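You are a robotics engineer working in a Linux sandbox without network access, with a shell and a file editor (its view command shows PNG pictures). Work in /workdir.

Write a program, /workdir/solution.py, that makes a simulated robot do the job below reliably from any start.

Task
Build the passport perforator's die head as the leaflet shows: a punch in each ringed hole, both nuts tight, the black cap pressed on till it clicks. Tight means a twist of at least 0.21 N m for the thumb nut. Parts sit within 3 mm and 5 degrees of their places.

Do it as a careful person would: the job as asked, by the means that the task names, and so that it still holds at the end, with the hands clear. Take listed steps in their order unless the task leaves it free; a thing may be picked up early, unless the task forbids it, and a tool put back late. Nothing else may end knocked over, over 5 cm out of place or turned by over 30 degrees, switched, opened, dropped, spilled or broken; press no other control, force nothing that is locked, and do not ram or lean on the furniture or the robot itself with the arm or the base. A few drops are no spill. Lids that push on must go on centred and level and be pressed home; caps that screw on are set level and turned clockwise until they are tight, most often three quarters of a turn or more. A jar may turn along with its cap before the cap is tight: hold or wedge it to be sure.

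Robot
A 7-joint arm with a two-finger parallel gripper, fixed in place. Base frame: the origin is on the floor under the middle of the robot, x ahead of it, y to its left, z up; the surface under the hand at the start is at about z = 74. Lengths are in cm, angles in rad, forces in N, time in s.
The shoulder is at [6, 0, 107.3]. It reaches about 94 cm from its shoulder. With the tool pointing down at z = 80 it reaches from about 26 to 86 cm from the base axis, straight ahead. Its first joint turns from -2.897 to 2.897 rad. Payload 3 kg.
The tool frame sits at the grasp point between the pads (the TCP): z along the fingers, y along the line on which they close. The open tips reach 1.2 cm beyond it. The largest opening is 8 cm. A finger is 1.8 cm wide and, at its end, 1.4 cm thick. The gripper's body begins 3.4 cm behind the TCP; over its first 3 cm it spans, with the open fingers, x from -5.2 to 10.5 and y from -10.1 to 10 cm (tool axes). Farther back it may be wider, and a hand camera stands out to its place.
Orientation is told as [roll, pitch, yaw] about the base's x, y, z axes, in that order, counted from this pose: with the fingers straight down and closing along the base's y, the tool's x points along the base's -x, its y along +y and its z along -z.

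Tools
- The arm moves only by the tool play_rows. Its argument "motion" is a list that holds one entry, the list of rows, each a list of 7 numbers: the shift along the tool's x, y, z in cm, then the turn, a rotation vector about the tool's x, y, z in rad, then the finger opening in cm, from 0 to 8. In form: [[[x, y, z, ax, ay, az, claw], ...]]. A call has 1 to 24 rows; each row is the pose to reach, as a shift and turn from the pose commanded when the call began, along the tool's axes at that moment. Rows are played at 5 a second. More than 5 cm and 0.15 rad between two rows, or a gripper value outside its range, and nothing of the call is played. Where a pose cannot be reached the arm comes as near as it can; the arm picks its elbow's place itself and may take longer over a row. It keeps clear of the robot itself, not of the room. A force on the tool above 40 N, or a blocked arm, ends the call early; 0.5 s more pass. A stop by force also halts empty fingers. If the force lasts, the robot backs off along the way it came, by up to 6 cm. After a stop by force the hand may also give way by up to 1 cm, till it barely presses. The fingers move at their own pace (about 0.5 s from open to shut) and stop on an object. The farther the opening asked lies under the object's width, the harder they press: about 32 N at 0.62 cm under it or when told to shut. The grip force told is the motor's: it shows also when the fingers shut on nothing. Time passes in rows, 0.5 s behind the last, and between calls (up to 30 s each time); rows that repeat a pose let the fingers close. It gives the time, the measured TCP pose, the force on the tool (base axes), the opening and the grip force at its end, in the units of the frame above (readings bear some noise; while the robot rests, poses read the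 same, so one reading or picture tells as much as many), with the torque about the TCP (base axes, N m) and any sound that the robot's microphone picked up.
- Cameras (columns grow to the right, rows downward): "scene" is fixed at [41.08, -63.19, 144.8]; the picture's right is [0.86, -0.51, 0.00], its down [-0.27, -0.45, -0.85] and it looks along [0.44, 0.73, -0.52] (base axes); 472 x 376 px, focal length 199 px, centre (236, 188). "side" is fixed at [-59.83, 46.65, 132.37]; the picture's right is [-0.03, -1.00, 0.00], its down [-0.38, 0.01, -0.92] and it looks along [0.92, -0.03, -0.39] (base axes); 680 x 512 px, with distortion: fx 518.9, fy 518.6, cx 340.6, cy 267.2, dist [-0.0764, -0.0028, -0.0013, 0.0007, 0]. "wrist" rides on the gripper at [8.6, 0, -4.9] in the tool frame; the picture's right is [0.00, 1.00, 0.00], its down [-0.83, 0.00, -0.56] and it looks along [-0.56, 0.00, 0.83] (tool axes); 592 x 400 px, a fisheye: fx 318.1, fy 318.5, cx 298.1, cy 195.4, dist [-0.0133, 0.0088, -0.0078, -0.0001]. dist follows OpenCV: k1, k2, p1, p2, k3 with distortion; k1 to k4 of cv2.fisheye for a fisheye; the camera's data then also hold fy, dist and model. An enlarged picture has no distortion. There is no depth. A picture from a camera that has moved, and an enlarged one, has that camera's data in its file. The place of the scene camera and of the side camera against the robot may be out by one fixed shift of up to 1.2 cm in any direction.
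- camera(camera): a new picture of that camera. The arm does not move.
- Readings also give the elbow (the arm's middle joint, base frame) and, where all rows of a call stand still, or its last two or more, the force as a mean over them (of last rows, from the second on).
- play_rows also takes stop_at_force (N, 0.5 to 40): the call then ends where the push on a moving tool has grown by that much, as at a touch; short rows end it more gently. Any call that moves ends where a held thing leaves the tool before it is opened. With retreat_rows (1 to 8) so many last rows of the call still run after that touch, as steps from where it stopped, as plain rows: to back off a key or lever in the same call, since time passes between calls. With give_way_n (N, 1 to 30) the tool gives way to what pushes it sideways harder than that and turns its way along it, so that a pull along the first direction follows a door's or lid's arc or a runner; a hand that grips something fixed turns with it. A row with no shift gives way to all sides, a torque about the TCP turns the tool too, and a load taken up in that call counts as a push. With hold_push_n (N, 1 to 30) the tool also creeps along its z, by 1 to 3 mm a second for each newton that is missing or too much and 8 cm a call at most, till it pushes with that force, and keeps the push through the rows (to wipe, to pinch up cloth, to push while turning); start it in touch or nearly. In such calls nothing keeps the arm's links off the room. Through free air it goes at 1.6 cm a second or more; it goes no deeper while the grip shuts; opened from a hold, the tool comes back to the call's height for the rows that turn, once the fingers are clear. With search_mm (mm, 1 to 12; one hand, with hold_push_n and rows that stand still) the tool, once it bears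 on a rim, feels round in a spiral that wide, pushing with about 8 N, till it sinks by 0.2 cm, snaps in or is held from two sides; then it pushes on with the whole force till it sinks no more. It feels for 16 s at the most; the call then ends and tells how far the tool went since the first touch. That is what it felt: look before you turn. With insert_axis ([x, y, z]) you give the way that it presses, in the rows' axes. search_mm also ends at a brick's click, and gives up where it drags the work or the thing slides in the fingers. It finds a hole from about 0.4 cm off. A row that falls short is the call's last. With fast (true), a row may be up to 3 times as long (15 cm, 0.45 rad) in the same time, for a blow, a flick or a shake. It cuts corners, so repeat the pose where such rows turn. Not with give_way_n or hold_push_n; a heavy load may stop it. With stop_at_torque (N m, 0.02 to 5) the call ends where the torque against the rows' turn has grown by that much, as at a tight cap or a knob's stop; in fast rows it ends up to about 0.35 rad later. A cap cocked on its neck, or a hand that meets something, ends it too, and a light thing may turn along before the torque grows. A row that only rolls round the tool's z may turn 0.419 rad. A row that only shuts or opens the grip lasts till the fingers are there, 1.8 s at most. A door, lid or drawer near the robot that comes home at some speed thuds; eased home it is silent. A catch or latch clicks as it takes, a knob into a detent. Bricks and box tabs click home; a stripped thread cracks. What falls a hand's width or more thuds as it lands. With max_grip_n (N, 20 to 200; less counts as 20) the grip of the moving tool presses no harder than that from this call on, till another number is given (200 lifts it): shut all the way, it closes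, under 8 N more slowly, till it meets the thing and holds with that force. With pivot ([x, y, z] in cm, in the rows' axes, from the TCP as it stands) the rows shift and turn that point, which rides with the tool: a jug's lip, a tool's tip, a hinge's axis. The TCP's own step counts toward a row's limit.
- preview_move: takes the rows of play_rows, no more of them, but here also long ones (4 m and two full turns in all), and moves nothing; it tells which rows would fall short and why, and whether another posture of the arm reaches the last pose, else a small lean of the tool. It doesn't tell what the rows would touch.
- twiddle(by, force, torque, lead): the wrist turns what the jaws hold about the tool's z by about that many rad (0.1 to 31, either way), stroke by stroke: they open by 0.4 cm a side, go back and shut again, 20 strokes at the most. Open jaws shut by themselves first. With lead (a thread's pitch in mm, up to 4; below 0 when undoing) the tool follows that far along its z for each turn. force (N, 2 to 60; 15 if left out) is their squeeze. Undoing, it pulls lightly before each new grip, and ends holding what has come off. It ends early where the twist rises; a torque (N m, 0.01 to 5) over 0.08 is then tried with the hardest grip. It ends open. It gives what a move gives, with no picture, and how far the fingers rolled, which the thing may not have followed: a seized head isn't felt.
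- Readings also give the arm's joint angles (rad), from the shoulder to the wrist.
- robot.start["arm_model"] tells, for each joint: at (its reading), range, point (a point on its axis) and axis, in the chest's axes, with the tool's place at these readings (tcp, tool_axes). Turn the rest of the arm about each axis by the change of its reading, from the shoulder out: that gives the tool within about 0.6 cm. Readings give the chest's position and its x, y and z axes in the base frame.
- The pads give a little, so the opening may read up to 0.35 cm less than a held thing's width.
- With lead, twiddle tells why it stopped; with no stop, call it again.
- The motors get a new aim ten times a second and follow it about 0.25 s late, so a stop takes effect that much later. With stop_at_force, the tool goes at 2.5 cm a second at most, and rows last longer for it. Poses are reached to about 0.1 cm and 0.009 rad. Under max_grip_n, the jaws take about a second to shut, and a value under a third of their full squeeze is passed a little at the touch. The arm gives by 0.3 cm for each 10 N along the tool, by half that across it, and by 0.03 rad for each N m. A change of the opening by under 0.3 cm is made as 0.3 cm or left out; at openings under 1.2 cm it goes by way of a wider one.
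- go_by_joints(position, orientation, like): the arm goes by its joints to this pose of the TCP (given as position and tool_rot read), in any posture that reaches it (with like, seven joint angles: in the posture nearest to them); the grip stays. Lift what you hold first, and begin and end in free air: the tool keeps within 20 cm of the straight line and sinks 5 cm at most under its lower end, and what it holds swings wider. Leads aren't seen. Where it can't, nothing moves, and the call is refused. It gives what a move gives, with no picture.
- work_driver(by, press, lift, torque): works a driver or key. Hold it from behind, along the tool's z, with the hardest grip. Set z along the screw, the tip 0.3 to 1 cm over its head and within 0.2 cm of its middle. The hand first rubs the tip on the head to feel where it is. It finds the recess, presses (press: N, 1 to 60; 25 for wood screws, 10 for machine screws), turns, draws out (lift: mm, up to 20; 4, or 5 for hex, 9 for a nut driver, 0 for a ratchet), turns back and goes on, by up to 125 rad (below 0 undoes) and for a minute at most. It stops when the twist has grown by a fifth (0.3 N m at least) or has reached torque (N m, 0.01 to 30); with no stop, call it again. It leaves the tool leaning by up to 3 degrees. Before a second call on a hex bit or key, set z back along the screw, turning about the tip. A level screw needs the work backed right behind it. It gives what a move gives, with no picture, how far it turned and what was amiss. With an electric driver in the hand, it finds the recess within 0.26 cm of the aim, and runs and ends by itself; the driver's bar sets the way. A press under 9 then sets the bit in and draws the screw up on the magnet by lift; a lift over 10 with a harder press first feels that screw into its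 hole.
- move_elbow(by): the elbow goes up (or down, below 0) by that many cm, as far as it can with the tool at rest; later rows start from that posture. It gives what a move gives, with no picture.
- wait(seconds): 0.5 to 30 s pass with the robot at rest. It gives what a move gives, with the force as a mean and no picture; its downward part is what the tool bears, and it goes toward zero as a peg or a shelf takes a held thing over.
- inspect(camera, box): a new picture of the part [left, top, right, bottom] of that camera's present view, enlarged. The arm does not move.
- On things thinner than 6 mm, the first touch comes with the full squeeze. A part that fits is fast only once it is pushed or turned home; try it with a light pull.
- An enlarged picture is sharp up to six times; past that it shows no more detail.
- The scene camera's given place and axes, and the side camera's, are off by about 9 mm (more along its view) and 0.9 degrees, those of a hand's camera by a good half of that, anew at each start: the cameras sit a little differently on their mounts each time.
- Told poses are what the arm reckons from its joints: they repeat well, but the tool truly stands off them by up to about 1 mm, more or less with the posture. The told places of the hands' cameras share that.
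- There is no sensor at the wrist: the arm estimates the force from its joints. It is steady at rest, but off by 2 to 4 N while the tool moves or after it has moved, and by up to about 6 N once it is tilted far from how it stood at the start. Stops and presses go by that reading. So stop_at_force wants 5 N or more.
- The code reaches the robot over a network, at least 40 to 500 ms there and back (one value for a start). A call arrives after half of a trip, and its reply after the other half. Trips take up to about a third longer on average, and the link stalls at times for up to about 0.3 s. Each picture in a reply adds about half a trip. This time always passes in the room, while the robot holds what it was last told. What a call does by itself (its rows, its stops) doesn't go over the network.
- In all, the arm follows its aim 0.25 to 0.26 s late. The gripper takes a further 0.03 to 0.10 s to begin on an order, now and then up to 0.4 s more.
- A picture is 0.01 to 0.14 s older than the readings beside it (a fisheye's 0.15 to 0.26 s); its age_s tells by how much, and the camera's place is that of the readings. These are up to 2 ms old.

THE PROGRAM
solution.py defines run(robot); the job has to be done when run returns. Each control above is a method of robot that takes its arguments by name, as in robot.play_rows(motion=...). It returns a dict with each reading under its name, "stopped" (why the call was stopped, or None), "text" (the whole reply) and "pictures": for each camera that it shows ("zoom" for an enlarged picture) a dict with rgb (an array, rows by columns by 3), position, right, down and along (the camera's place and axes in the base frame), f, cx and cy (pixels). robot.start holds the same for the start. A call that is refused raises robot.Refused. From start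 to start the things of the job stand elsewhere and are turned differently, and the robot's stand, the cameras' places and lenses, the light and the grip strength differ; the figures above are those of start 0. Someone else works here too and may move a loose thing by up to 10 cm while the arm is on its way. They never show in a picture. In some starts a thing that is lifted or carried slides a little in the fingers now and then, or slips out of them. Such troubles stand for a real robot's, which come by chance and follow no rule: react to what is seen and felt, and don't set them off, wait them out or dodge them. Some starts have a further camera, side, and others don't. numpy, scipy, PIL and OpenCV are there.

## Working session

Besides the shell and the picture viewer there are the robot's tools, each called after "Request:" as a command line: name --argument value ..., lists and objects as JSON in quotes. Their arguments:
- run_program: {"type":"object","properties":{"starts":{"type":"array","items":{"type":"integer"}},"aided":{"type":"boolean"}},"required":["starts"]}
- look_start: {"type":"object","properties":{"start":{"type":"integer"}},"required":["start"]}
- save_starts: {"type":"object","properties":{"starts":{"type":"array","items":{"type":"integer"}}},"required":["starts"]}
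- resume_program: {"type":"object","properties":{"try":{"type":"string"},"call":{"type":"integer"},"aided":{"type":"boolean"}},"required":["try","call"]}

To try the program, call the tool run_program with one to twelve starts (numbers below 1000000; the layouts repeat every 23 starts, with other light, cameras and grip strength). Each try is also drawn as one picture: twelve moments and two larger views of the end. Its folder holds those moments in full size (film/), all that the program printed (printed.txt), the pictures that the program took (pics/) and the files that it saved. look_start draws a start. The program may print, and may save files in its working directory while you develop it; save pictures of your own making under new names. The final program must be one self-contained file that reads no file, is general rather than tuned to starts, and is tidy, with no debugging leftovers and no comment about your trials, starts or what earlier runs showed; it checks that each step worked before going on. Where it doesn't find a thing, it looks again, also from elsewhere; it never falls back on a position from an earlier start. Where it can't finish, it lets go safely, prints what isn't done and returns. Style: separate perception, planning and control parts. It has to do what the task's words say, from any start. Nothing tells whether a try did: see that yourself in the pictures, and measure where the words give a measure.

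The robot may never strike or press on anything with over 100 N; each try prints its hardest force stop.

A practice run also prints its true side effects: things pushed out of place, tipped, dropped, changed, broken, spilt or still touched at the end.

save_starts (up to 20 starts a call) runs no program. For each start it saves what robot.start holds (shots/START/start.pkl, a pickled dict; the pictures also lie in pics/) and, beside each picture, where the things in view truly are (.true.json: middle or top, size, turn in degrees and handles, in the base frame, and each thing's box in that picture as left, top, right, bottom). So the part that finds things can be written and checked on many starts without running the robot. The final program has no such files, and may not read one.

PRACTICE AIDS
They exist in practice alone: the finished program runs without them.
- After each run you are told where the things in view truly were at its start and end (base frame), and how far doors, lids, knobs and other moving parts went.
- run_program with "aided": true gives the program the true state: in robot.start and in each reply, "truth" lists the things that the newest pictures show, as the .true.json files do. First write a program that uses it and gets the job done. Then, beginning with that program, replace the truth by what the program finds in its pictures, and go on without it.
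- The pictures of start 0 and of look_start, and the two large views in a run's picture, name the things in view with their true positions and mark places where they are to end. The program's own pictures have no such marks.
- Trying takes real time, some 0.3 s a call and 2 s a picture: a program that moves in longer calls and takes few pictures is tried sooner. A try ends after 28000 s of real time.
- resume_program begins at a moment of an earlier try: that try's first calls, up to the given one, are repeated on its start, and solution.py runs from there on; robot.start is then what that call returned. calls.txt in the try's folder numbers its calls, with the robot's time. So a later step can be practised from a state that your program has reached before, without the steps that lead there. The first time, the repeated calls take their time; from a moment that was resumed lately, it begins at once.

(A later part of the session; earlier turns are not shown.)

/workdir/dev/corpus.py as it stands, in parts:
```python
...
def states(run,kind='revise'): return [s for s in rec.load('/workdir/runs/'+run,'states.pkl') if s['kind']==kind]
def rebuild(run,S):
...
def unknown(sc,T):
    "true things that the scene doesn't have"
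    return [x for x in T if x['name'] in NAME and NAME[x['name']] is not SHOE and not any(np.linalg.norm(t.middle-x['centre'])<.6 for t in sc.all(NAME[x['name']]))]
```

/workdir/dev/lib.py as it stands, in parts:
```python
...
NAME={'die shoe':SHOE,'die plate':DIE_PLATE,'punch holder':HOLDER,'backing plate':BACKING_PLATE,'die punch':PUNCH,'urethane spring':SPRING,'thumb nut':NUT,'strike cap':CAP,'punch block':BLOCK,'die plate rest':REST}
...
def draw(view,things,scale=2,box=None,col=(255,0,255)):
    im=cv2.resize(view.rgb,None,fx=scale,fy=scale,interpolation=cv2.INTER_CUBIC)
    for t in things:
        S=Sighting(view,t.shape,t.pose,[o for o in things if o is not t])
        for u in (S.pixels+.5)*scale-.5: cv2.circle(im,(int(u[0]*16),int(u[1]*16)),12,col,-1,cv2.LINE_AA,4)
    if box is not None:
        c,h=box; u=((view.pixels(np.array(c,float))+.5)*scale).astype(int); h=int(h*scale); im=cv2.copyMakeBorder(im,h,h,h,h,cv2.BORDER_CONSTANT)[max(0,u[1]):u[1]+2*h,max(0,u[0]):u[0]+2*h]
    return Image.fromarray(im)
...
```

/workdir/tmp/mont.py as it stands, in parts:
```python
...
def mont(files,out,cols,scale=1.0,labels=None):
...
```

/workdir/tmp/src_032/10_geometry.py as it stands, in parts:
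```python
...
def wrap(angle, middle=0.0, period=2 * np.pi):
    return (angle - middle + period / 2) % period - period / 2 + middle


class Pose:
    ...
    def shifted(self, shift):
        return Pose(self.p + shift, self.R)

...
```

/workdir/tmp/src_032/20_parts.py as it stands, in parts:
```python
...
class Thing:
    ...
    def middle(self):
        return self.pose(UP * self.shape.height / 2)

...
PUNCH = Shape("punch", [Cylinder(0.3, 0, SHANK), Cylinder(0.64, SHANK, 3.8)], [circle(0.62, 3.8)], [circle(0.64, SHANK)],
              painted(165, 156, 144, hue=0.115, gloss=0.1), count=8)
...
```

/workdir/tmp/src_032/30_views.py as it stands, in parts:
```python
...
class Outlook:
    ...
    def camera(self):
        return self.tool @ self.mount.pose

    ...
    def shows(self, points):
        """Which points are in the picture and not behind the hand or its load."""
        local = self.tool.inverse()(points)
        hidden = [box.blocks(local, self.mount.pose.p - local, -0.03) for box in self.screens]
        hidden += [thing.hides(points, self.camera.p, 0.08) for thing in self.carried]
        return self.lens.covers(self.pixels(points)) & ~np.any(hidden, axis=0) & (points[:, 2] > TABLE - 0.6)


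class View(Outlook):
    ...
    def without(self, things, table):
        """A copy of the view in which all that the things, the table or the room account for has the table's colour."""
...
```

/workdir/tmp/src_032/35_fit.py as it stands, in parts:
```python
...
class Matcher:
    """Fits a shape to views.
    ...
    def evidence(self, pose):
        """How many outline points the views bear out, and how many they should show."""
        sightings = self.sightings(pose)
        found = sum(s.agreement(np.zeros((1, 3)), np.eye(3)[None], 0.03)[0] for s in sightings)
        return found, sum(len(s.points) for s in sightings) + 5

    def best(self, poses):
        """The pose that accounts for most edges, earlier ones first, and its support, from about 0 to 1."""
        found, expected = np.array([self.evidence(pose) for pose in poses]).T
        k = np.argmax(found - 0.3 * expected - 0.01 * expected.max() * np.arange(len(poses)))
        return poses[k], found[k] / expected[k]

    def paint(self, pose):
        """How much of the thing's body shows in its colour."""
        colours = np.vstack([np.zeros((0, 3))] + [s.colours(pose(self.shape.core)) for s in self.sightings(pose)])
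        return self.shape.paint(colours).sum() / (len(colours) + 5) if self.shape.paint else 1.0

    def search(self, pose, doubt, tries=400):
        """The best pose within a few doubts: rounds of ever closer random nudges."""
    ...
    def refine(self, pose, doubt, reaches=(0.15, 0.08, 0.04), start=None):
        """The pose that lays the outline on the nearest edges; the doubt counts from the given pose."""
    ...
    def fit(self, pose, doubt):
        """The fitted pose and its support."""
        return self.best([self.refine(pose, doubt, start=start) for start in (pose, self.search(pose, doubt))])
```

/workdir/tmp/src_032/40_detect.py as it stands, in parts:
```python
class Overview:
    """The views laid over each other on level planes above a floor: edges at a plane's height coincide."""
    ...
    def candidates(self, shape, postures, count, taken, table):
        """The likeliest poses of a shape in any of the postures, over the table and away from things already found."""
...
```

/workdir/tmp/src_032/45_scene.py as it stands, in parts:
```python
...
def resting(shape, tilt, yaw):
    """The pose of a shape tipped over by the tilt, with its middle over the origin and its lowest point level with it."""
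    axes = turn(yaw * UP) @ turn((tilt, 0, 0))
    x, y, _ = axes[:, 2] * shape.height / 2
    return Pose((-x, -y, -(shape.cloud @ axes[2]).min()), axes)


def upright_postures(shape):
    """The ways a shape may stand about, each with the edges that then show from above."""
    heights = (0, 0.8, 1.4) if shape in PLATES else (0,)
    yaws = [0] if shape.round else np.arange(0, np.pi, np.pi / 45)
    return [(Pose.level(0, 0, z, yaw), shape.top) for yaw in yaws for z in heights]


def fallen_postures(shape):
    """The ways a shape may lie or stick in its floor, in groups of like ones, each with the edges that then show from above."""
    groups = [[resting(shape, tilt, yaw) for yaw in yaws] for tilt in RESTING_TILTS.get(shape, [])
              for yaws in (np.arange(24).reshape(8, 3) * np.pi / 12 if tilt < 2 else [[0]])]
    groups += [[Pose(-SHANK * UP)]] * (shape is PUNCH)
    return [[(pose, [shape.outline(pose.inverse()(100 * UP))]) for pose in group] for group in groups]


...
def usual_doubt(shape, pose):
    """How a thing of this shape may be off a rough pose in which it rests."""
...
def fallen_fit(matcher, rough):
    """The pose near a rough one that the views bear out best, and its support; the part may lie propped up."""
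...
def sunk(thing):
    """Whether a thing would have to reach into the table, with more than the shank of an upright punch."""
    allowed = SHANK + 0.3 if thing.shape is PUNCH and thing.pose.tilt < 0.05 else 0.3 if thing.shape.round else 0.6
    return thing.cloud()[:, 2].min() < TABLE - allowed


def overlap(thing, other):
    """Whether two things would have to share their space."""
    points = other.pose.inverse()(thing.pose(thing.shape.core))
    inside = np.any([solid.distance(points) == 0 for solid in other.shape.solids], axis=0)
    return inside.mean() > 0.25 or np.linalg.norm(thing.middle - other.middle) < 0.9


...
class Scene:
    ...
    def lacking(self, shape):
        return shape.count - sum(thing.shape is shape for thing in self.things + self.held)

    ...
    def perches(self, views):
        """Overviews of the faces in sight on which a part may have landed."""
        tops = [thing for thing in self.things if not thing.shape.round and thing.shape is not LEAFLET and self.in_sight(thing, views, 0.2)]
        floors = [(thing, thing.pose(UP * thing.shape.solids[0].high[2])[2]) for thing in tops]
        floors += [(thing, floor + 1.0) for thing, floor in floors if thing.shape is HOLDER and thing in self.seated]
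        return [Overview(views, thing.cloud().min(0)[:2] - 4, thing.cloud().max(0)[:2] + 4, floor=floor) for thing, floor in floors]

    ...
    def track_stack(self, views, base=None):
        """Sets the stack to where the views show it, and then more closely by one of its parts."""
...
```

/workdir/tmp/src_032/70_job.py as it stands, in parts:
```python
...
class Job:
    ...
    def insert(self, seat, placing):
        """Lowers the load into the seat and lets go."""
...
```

View /workdir/tmp/a.png

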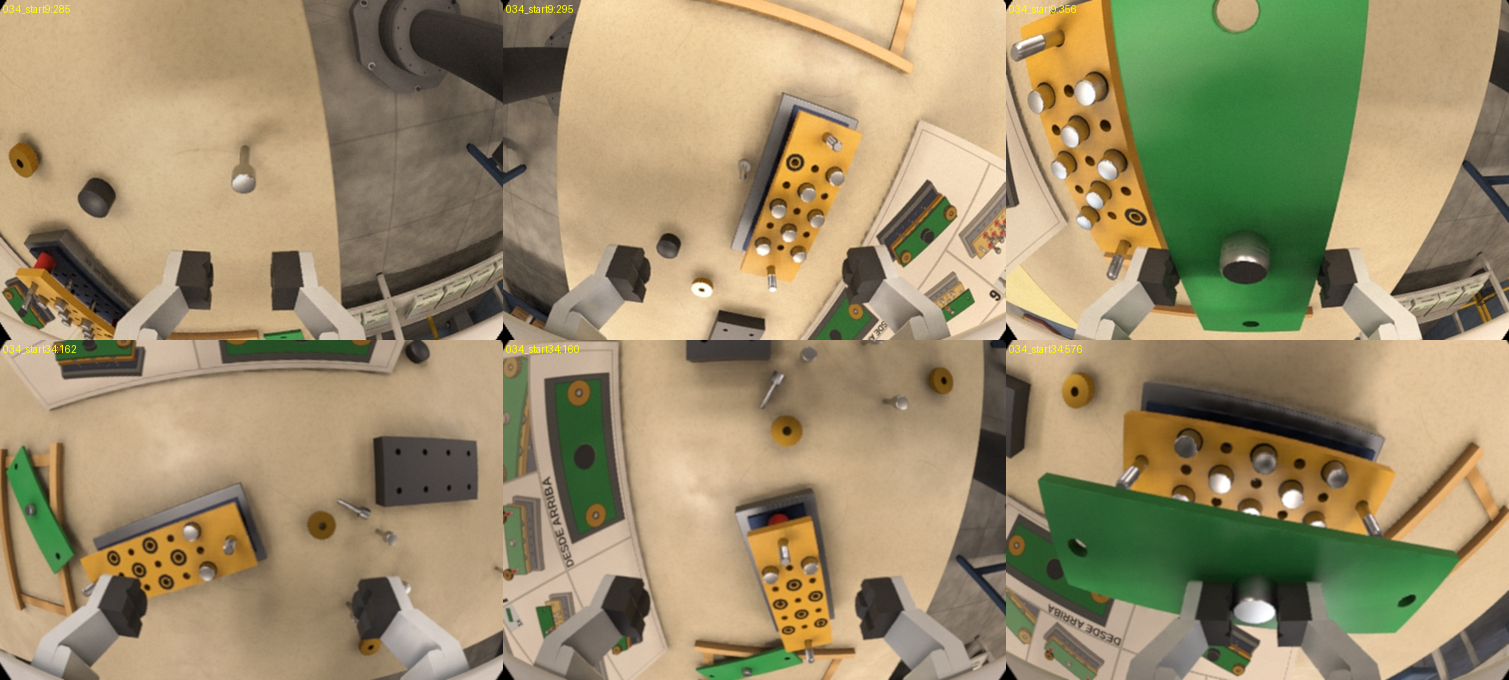

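```bash
cd /workdir; export OMP_NUM_THREADS=1 OPENBLAS_NUM_THREADS=1; cat > tmp/c10.py <<'E'
"why a fallen part isn't found: RUN:n"
import sys; sys.path.insert(0,'/workdir/dev')
from corpus import *
ims=[]
for a in sys.argv[1:]:
    run,n=a.split(':'); S=next(s for s in states(run) if s['n']==int(n)); sc,V,T,m=rebuild(run,S); sc.track_stack(V)
    x=unknown(sc,T)[0]; c=np.array(x['centre']); sh=NAME[x['name']]; print(a,x['name'],c,x['tilt'],'things near',[(t.shape.name,t.middle.round(1).tolist()) for t in sc.things if np.linalg.norm(t.middle-c)<6])
    W=[v.without(sc.things,sc.table) for v in V]; M=Matcher(sh,V,sc.things); N=Matcher(sh,W,sc.things)
    mid=np.clip(S['centre'][:2],sc.table.low,sc.table.high); low,high=np.maximum(mid-S['radius']-14,sc.table.low),np.minimum(mid+S['radius']+14,sc.table.high)
    R=[p for O in [Overview(W,low,high),*sc.perches(W)] for P in [upright_postures(sh),*fallen_postures(sh)] for p in O.candidates(sh,P,sc.lacking(sh)+2,sc.things,sc.table)]
    R=sorted(((N.paint(p),p) for p in R),key=lambda x:-x[0]); print(' roughs',len(R),'top paints',[round(float(r[0]),2) for r in R[:14]])
    for k,(pa,p) in enumerate(R):
        if np.linalg.norm((Thing(sh,p).middle-c)[:2])<1.3:
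            q,s=fallen_fit(M,p); t=Thing(sh,q); print('  rank',k,'paint %.2f tilt %.2f'%(pa,p.tilt),Thing(sh,p).middle-c,'-> sup %.2f paint %.2f'%(s,N.paint(q)),t.middle-c,'t%.2f'%q.tilt,'sunk',sunk(t),'overlap',[o.shape.name for o in sc.things if overlap(t,o)],'ev',np.round(M.evidence(q)))
    K=sorted(range(len(V)),key=lambda k:np.linalg.norm(V[k].camera.p-c)+99*(not V[k].shows(c[None])[0]))[:4]
    ims+=[draw(V[k],[],2,(c,45)) for k in K]+[draw(W[k],[],2,(c,45)) for k in K]
mont(ims,'/workdir/tmp/a.png',8,1)
E
python tmp/c10.py 034_start34:162 034_start9:295 034_start9:370 | cut -c1-230
```

```text
034_start34:162 die punch [57.4 43.4 74.5] 82 things near [('thumb nut', [53.8, 45.0, 74.8]), ('punch', [57.6, 39.2, 75.9])]
 roughs 44 top paints [0.6, 0.6, 0.52, 0.39, 0.37, 0.25, 0.22, 0.16, 0.14, 0.04, 0.0, 0.0, 0.0, 0.0]
  rank 0 paint 0.60 tilt 1.45 [-0.11   0.07   0.028] -> sup 0.30 paint 0.19 [-0.51  -0.057  0.028] t1.45 sunk False overlap [] ev [ 98. 328.]
  rank 3 paint 0.39 tilt 1.45 [-0.11   0.07   0.028] -> sup 0.20 paint 0.15 [-0.474 -0.037  0.028] t1.45 sunk False overlap [] ev [ 64. 321.]
  rank 5 paint 0.25 tilt 1.45 [-0.11   0.07   0.028] -> sup 0.08 paint 0.07 [0.549 0.354 0.028] t1.45 sunk False overlap [] ev [ 26. 325.]
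  rank 6 paint 0.22 tilt 1.45 [ 0.29  -0.73   0.028] -> sup 0.07 paint 0.07 [ 0.616 -0.128  0.028] t1.45 sunk False overlap [] ev [ 23. 326.]
  rank 7 paint 0.16 tilt 1.45 [-0.31  -0.13   0.028] -> sup 0.16 paint 0.24 [-0.144  0.273  0.028] t1.45 sunk False overlap [] ev [ 51. 330.]
  rank 8 paint 0.14 tilt 0.00 [-0.647  1.073  3.8  ] -> sup 0.13 paint 0.20 [-0.398  1.198  3.8  ] t0.00 sunk False overlap [] ev [ 33. 257.]
  rank 10 paint 0.00 tilt 0.00 [-1.11  0.67 -1.4 ] -> sup 0.09 paint 0.19 [-0.627  0.281 -1.4  ] t0.00 sunk False overlap [] ev [ 16. 187.]
034_start9:295 die punch [48.4 55.8 75.9] 180 things near [('die shoe', [52.8, 58.9, 78.4]), ('die plate', [52.8, 58.9, 76.0]), ('punch', [51.6, 57.6, 78.9])]
 roughs 35 top paints [0.63, 0.45, 0.43, 0.42, 0.39, 0.27, 0.15, 0.13, 0.13, 0.09, 0.01, 0.0, 0.0, 0.0]
  rank 0 paint 0.63 tilt 0.00 [ 0.19 -0.02 -2.8 ] -> sup 0.52 paint 0.62 [ 0.098 -0.126 -2.8  ] t0.00 sunk False overlap [] ev [ 99. 191.]
  rank 2 paint 0.43 tilt 3.14 [ 0.19 -0.02 -0.  ] -> sup 0.51 paint 0.45 [ 0.095 -0.116 -0.   ] t3.14 sunk False overlap [] ev [134. 261.]
  rank 3 paint 0.42 tilt 1.45 [-1.01   0.58  -1.372] -> sup 0.14 paint 0.40 [-0.976  0.621 -1.372] t1.45 sunk False overlap [] ev [ 46. 333.]
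  rank 5 paint 0.27 tilt 0.00 [-0.233 -0.538 -1.4  ] -> sup 0.10 paint 0.26 [-0.281 -0.553 -1.4  ] t0.00 sunk False overlap [] ev [ 21. 214.]
  rank 6 paint 0.15 tilt 0.00 [0.632 0.603 2.344] -> sup 0.12 paint 0.13 [0.66  0.309 2.344] t0.00 sunk False overlap [] ev [ 30. 256.]
  rank 7 paint 0.13 tilt 0.00 [-0.568 -0.797 -0.456] -> sup 0.18 paint 0.13 [-0.55  -0.855 -0.456] t0.00 sunk False overlap [] ev [ 45. 249.]
  rank 9 paint 0.09 tilt 0.00 [0.729 0.706 1.744] -> sup 0.12 paint 0.16 [0.74  0.319 1.744] t0.00 sunk False overlap [] ev [ 31. 254.]
034_start9:370 die punch [47.2 59.6 77.7] 180 things near [('die shoe', [52.7, 58.9, 78.4]), ('die plate', [52.7, 58.9, 76.0]), ('spring', [47.8, 63.9, 77.6]), ('punch holder', [52.7, 58.9, 79.3]), ('punch', [51.5, 57.6, 78.9]), (
 roughs 44 top paints [0.64, 0.44, 0.33, 0.31, 0.17, 0.17, 0.17, 0.16, 0.14, 0.14, 0.13, 0.13, 0.12, 0.12]
  rank 28 paint 0.00 tilt 0.00 [ 0.703 -0.965  4.032] -> sup 0.14 paint 0.00 [ 0.755 -0.591  4.032] t0.00 sunk False overlap [] ev [ 39. 278.]
```

View /workdir/tmp/a.png

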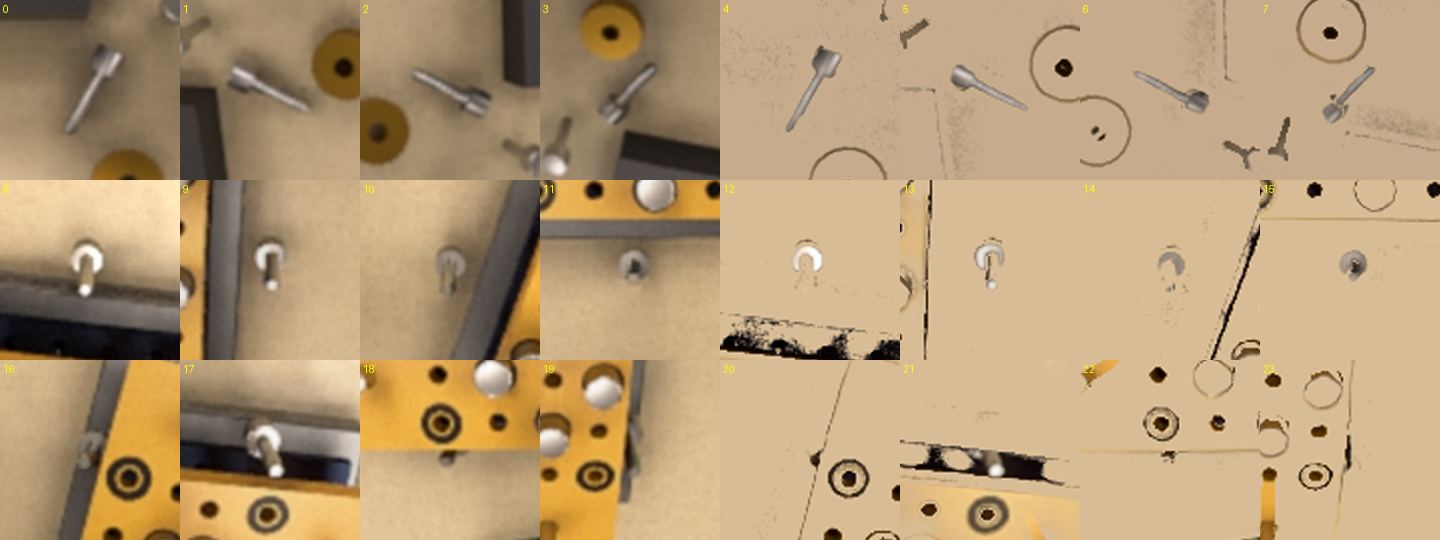

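```bash
cd /workdir; export OMP_NUM_THREADS=1 OPENBLAS_NUM_THREADS=1; cat > tmp/c11.py <<'E'
import sys; sys.path.insert(0,'/workdir/dev')
from corpus import *
run,n='034_start34',162
S=next(s for s in states(run) if s['n']==int(n)); sc,V,T,m=rebuild(run,S); sc.track_stack(V); x=unknown(sc,T)[0]; c=np.array(x['centre']); print(x)
W=[v.without(sc.things,sc.table) for v in V]; M=Matcher(PUNCH,V,sc.things); N=Matcher(PUNCH,W,sc.things)
P=[resting(PUNCH,np.pi/2-.12,y).shifted((*c[:2],74)) for y in np.arange(72)*np.pi/36]; s=[M.best([p])[1] for p in P]; k=int(np.argmax(s)); print(k*5,np.round([s[(k+j)%72] for j in range(-4,5)],2))
q=M.refine(P[k],usual_doubt(PUNCH,P[k])); print(M.best([q])[1],N.paint(q),Thing(PUNCH,q).middle-c)
O=Overview(W,c[:2]-20,c[:2]+20); ims=[]
for G in fallen_postures(PUNCH):
  for p in O.candidates(PUNCH,G,3,sc.things,sc.table):
    if np.linalg.norm(Thing(PUNCH,p).middle-c)<.5:
        d=usual_doubt(PUNCH,p); a=M.refine(p,d); b=M.search(p,d); f=M.fit(p,d); g=fallen_fit(M,p)
        print('dyaw %.2f'%wrap(p.yaw-q.yaw),'paint %.2f'%N.paint(p),*['%s %.2f %s %.2f|'%(nm,M.best([z])[1],Thing(PUNCH,z).middle-c,wrap(z.yaw-q.yaw)) for nm,z in (('rough',p),('ref',a),('search',b),('fit',f[0]))])
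        if N.paint(p)>.5: ims+=[draw(v,[Thing(PUNCH,f[0])],4,(c,28)) for v in V]
ims+=[draw(v,[Thing(PUNCH,q)],4,(c,28)) for v in V]
mont(ims,'/workdir/tmp/a.png',4,1)
E
python tmp/c11.py | cut -c1-250
```

```text
{'name': 'die punch', 'centre': [57.4, 43.4, 74.5], 'size': [1.3, 1.3, 3.8], 'yaw': -133.0, 'tilt': 82, 'foot_top_z': [73.5, 75.6]}
15 [0.13 0.14 0.17 0.22 0.22 0.21 0.19 0.16 0.13]
0.3070625427451702 0.6111794808448956 [0.067 0.054 0.028]
dyaw 0.02 paint 0.68 rough 0.22 [0.    0.    0.028] 0.02| ref 0.31 [0.067 0.054 0.028] 0.00| search 0.31 [-0.489 -0.135  0.028] -0.01| fit 0.31 [0.067 0.054 0.028] 0.00|
dyaw -3.13 paint 0.36 rough 0.10 [-0.2    0.4    0.028] -3.13| ref 0.13 [-0.185  0.511  0.028] 3.08| search 0.27 [-0.683  0.479  0.028] -3.07| fit 0.27 [-0.652  0.435  0.028] -3.06|
dyaw -2.60 paint 0.17 rough 0.09 [-0.2   -0.2    0.028] -2.60| ref 0.08 [-0.237 -0.132  0.028] -2.60| search 0.17 [-0.089  0.27   0.028] -2.72| fit 0.15 [-0.145  0.265  0.028] -2.70|
```

View /workdir/tmp/a.png

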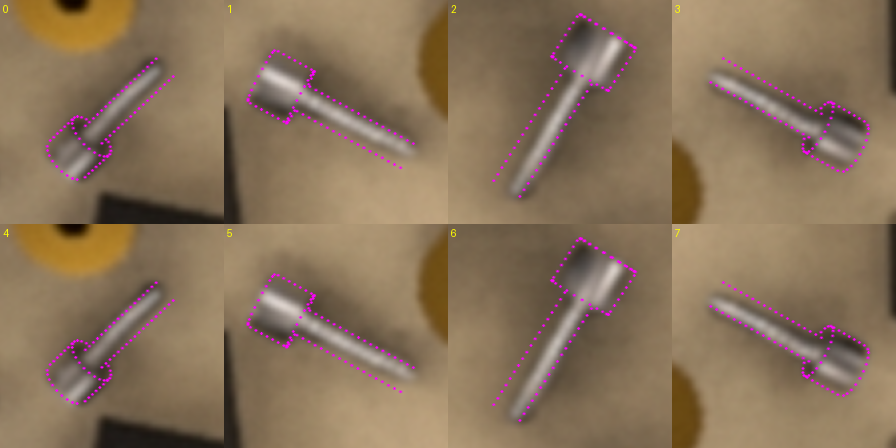

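```bash
cd /workdir && ls && wc -l src/*.py && cat dev/cfg.json && cat dev/build.sh
```

```text
dev
pics
runs
shots
solution.py
src
start0
tmp
     6 src/00_head.py
   111 src/10_geometry.py
   299 src/20_parts.py
   109 src/30_views.py
   168 src/35_fit.py
    72 src/37_calib.py
    99 src/40_detect.py
   312 src/45_scene.py
    86 src/50_kinematics.py
   340 src/55_plan.py
   129 src/60_arm.py
   511 src/70_job.py
  2242 total
{}
#!/bin/bash
# build.sh [dev]  -> solution.py
cd /workdir
python - "$@" <<'PY'
import glob,sys
parts=[open(f).read().strip('\n') for f in sorted(glob.glob('src/[0-9]*.py'))]
text=parts[0]+'\n'+'\n\n\n'.join(parts[1:])+'\n'
if 'dev' in sys.argv: text+=open('dev/wrap.py').read()
compile(text,'solution.py','exec'); open('solution.py','w').write(text); print(len(text.splitlines()),'lines')
PY
```

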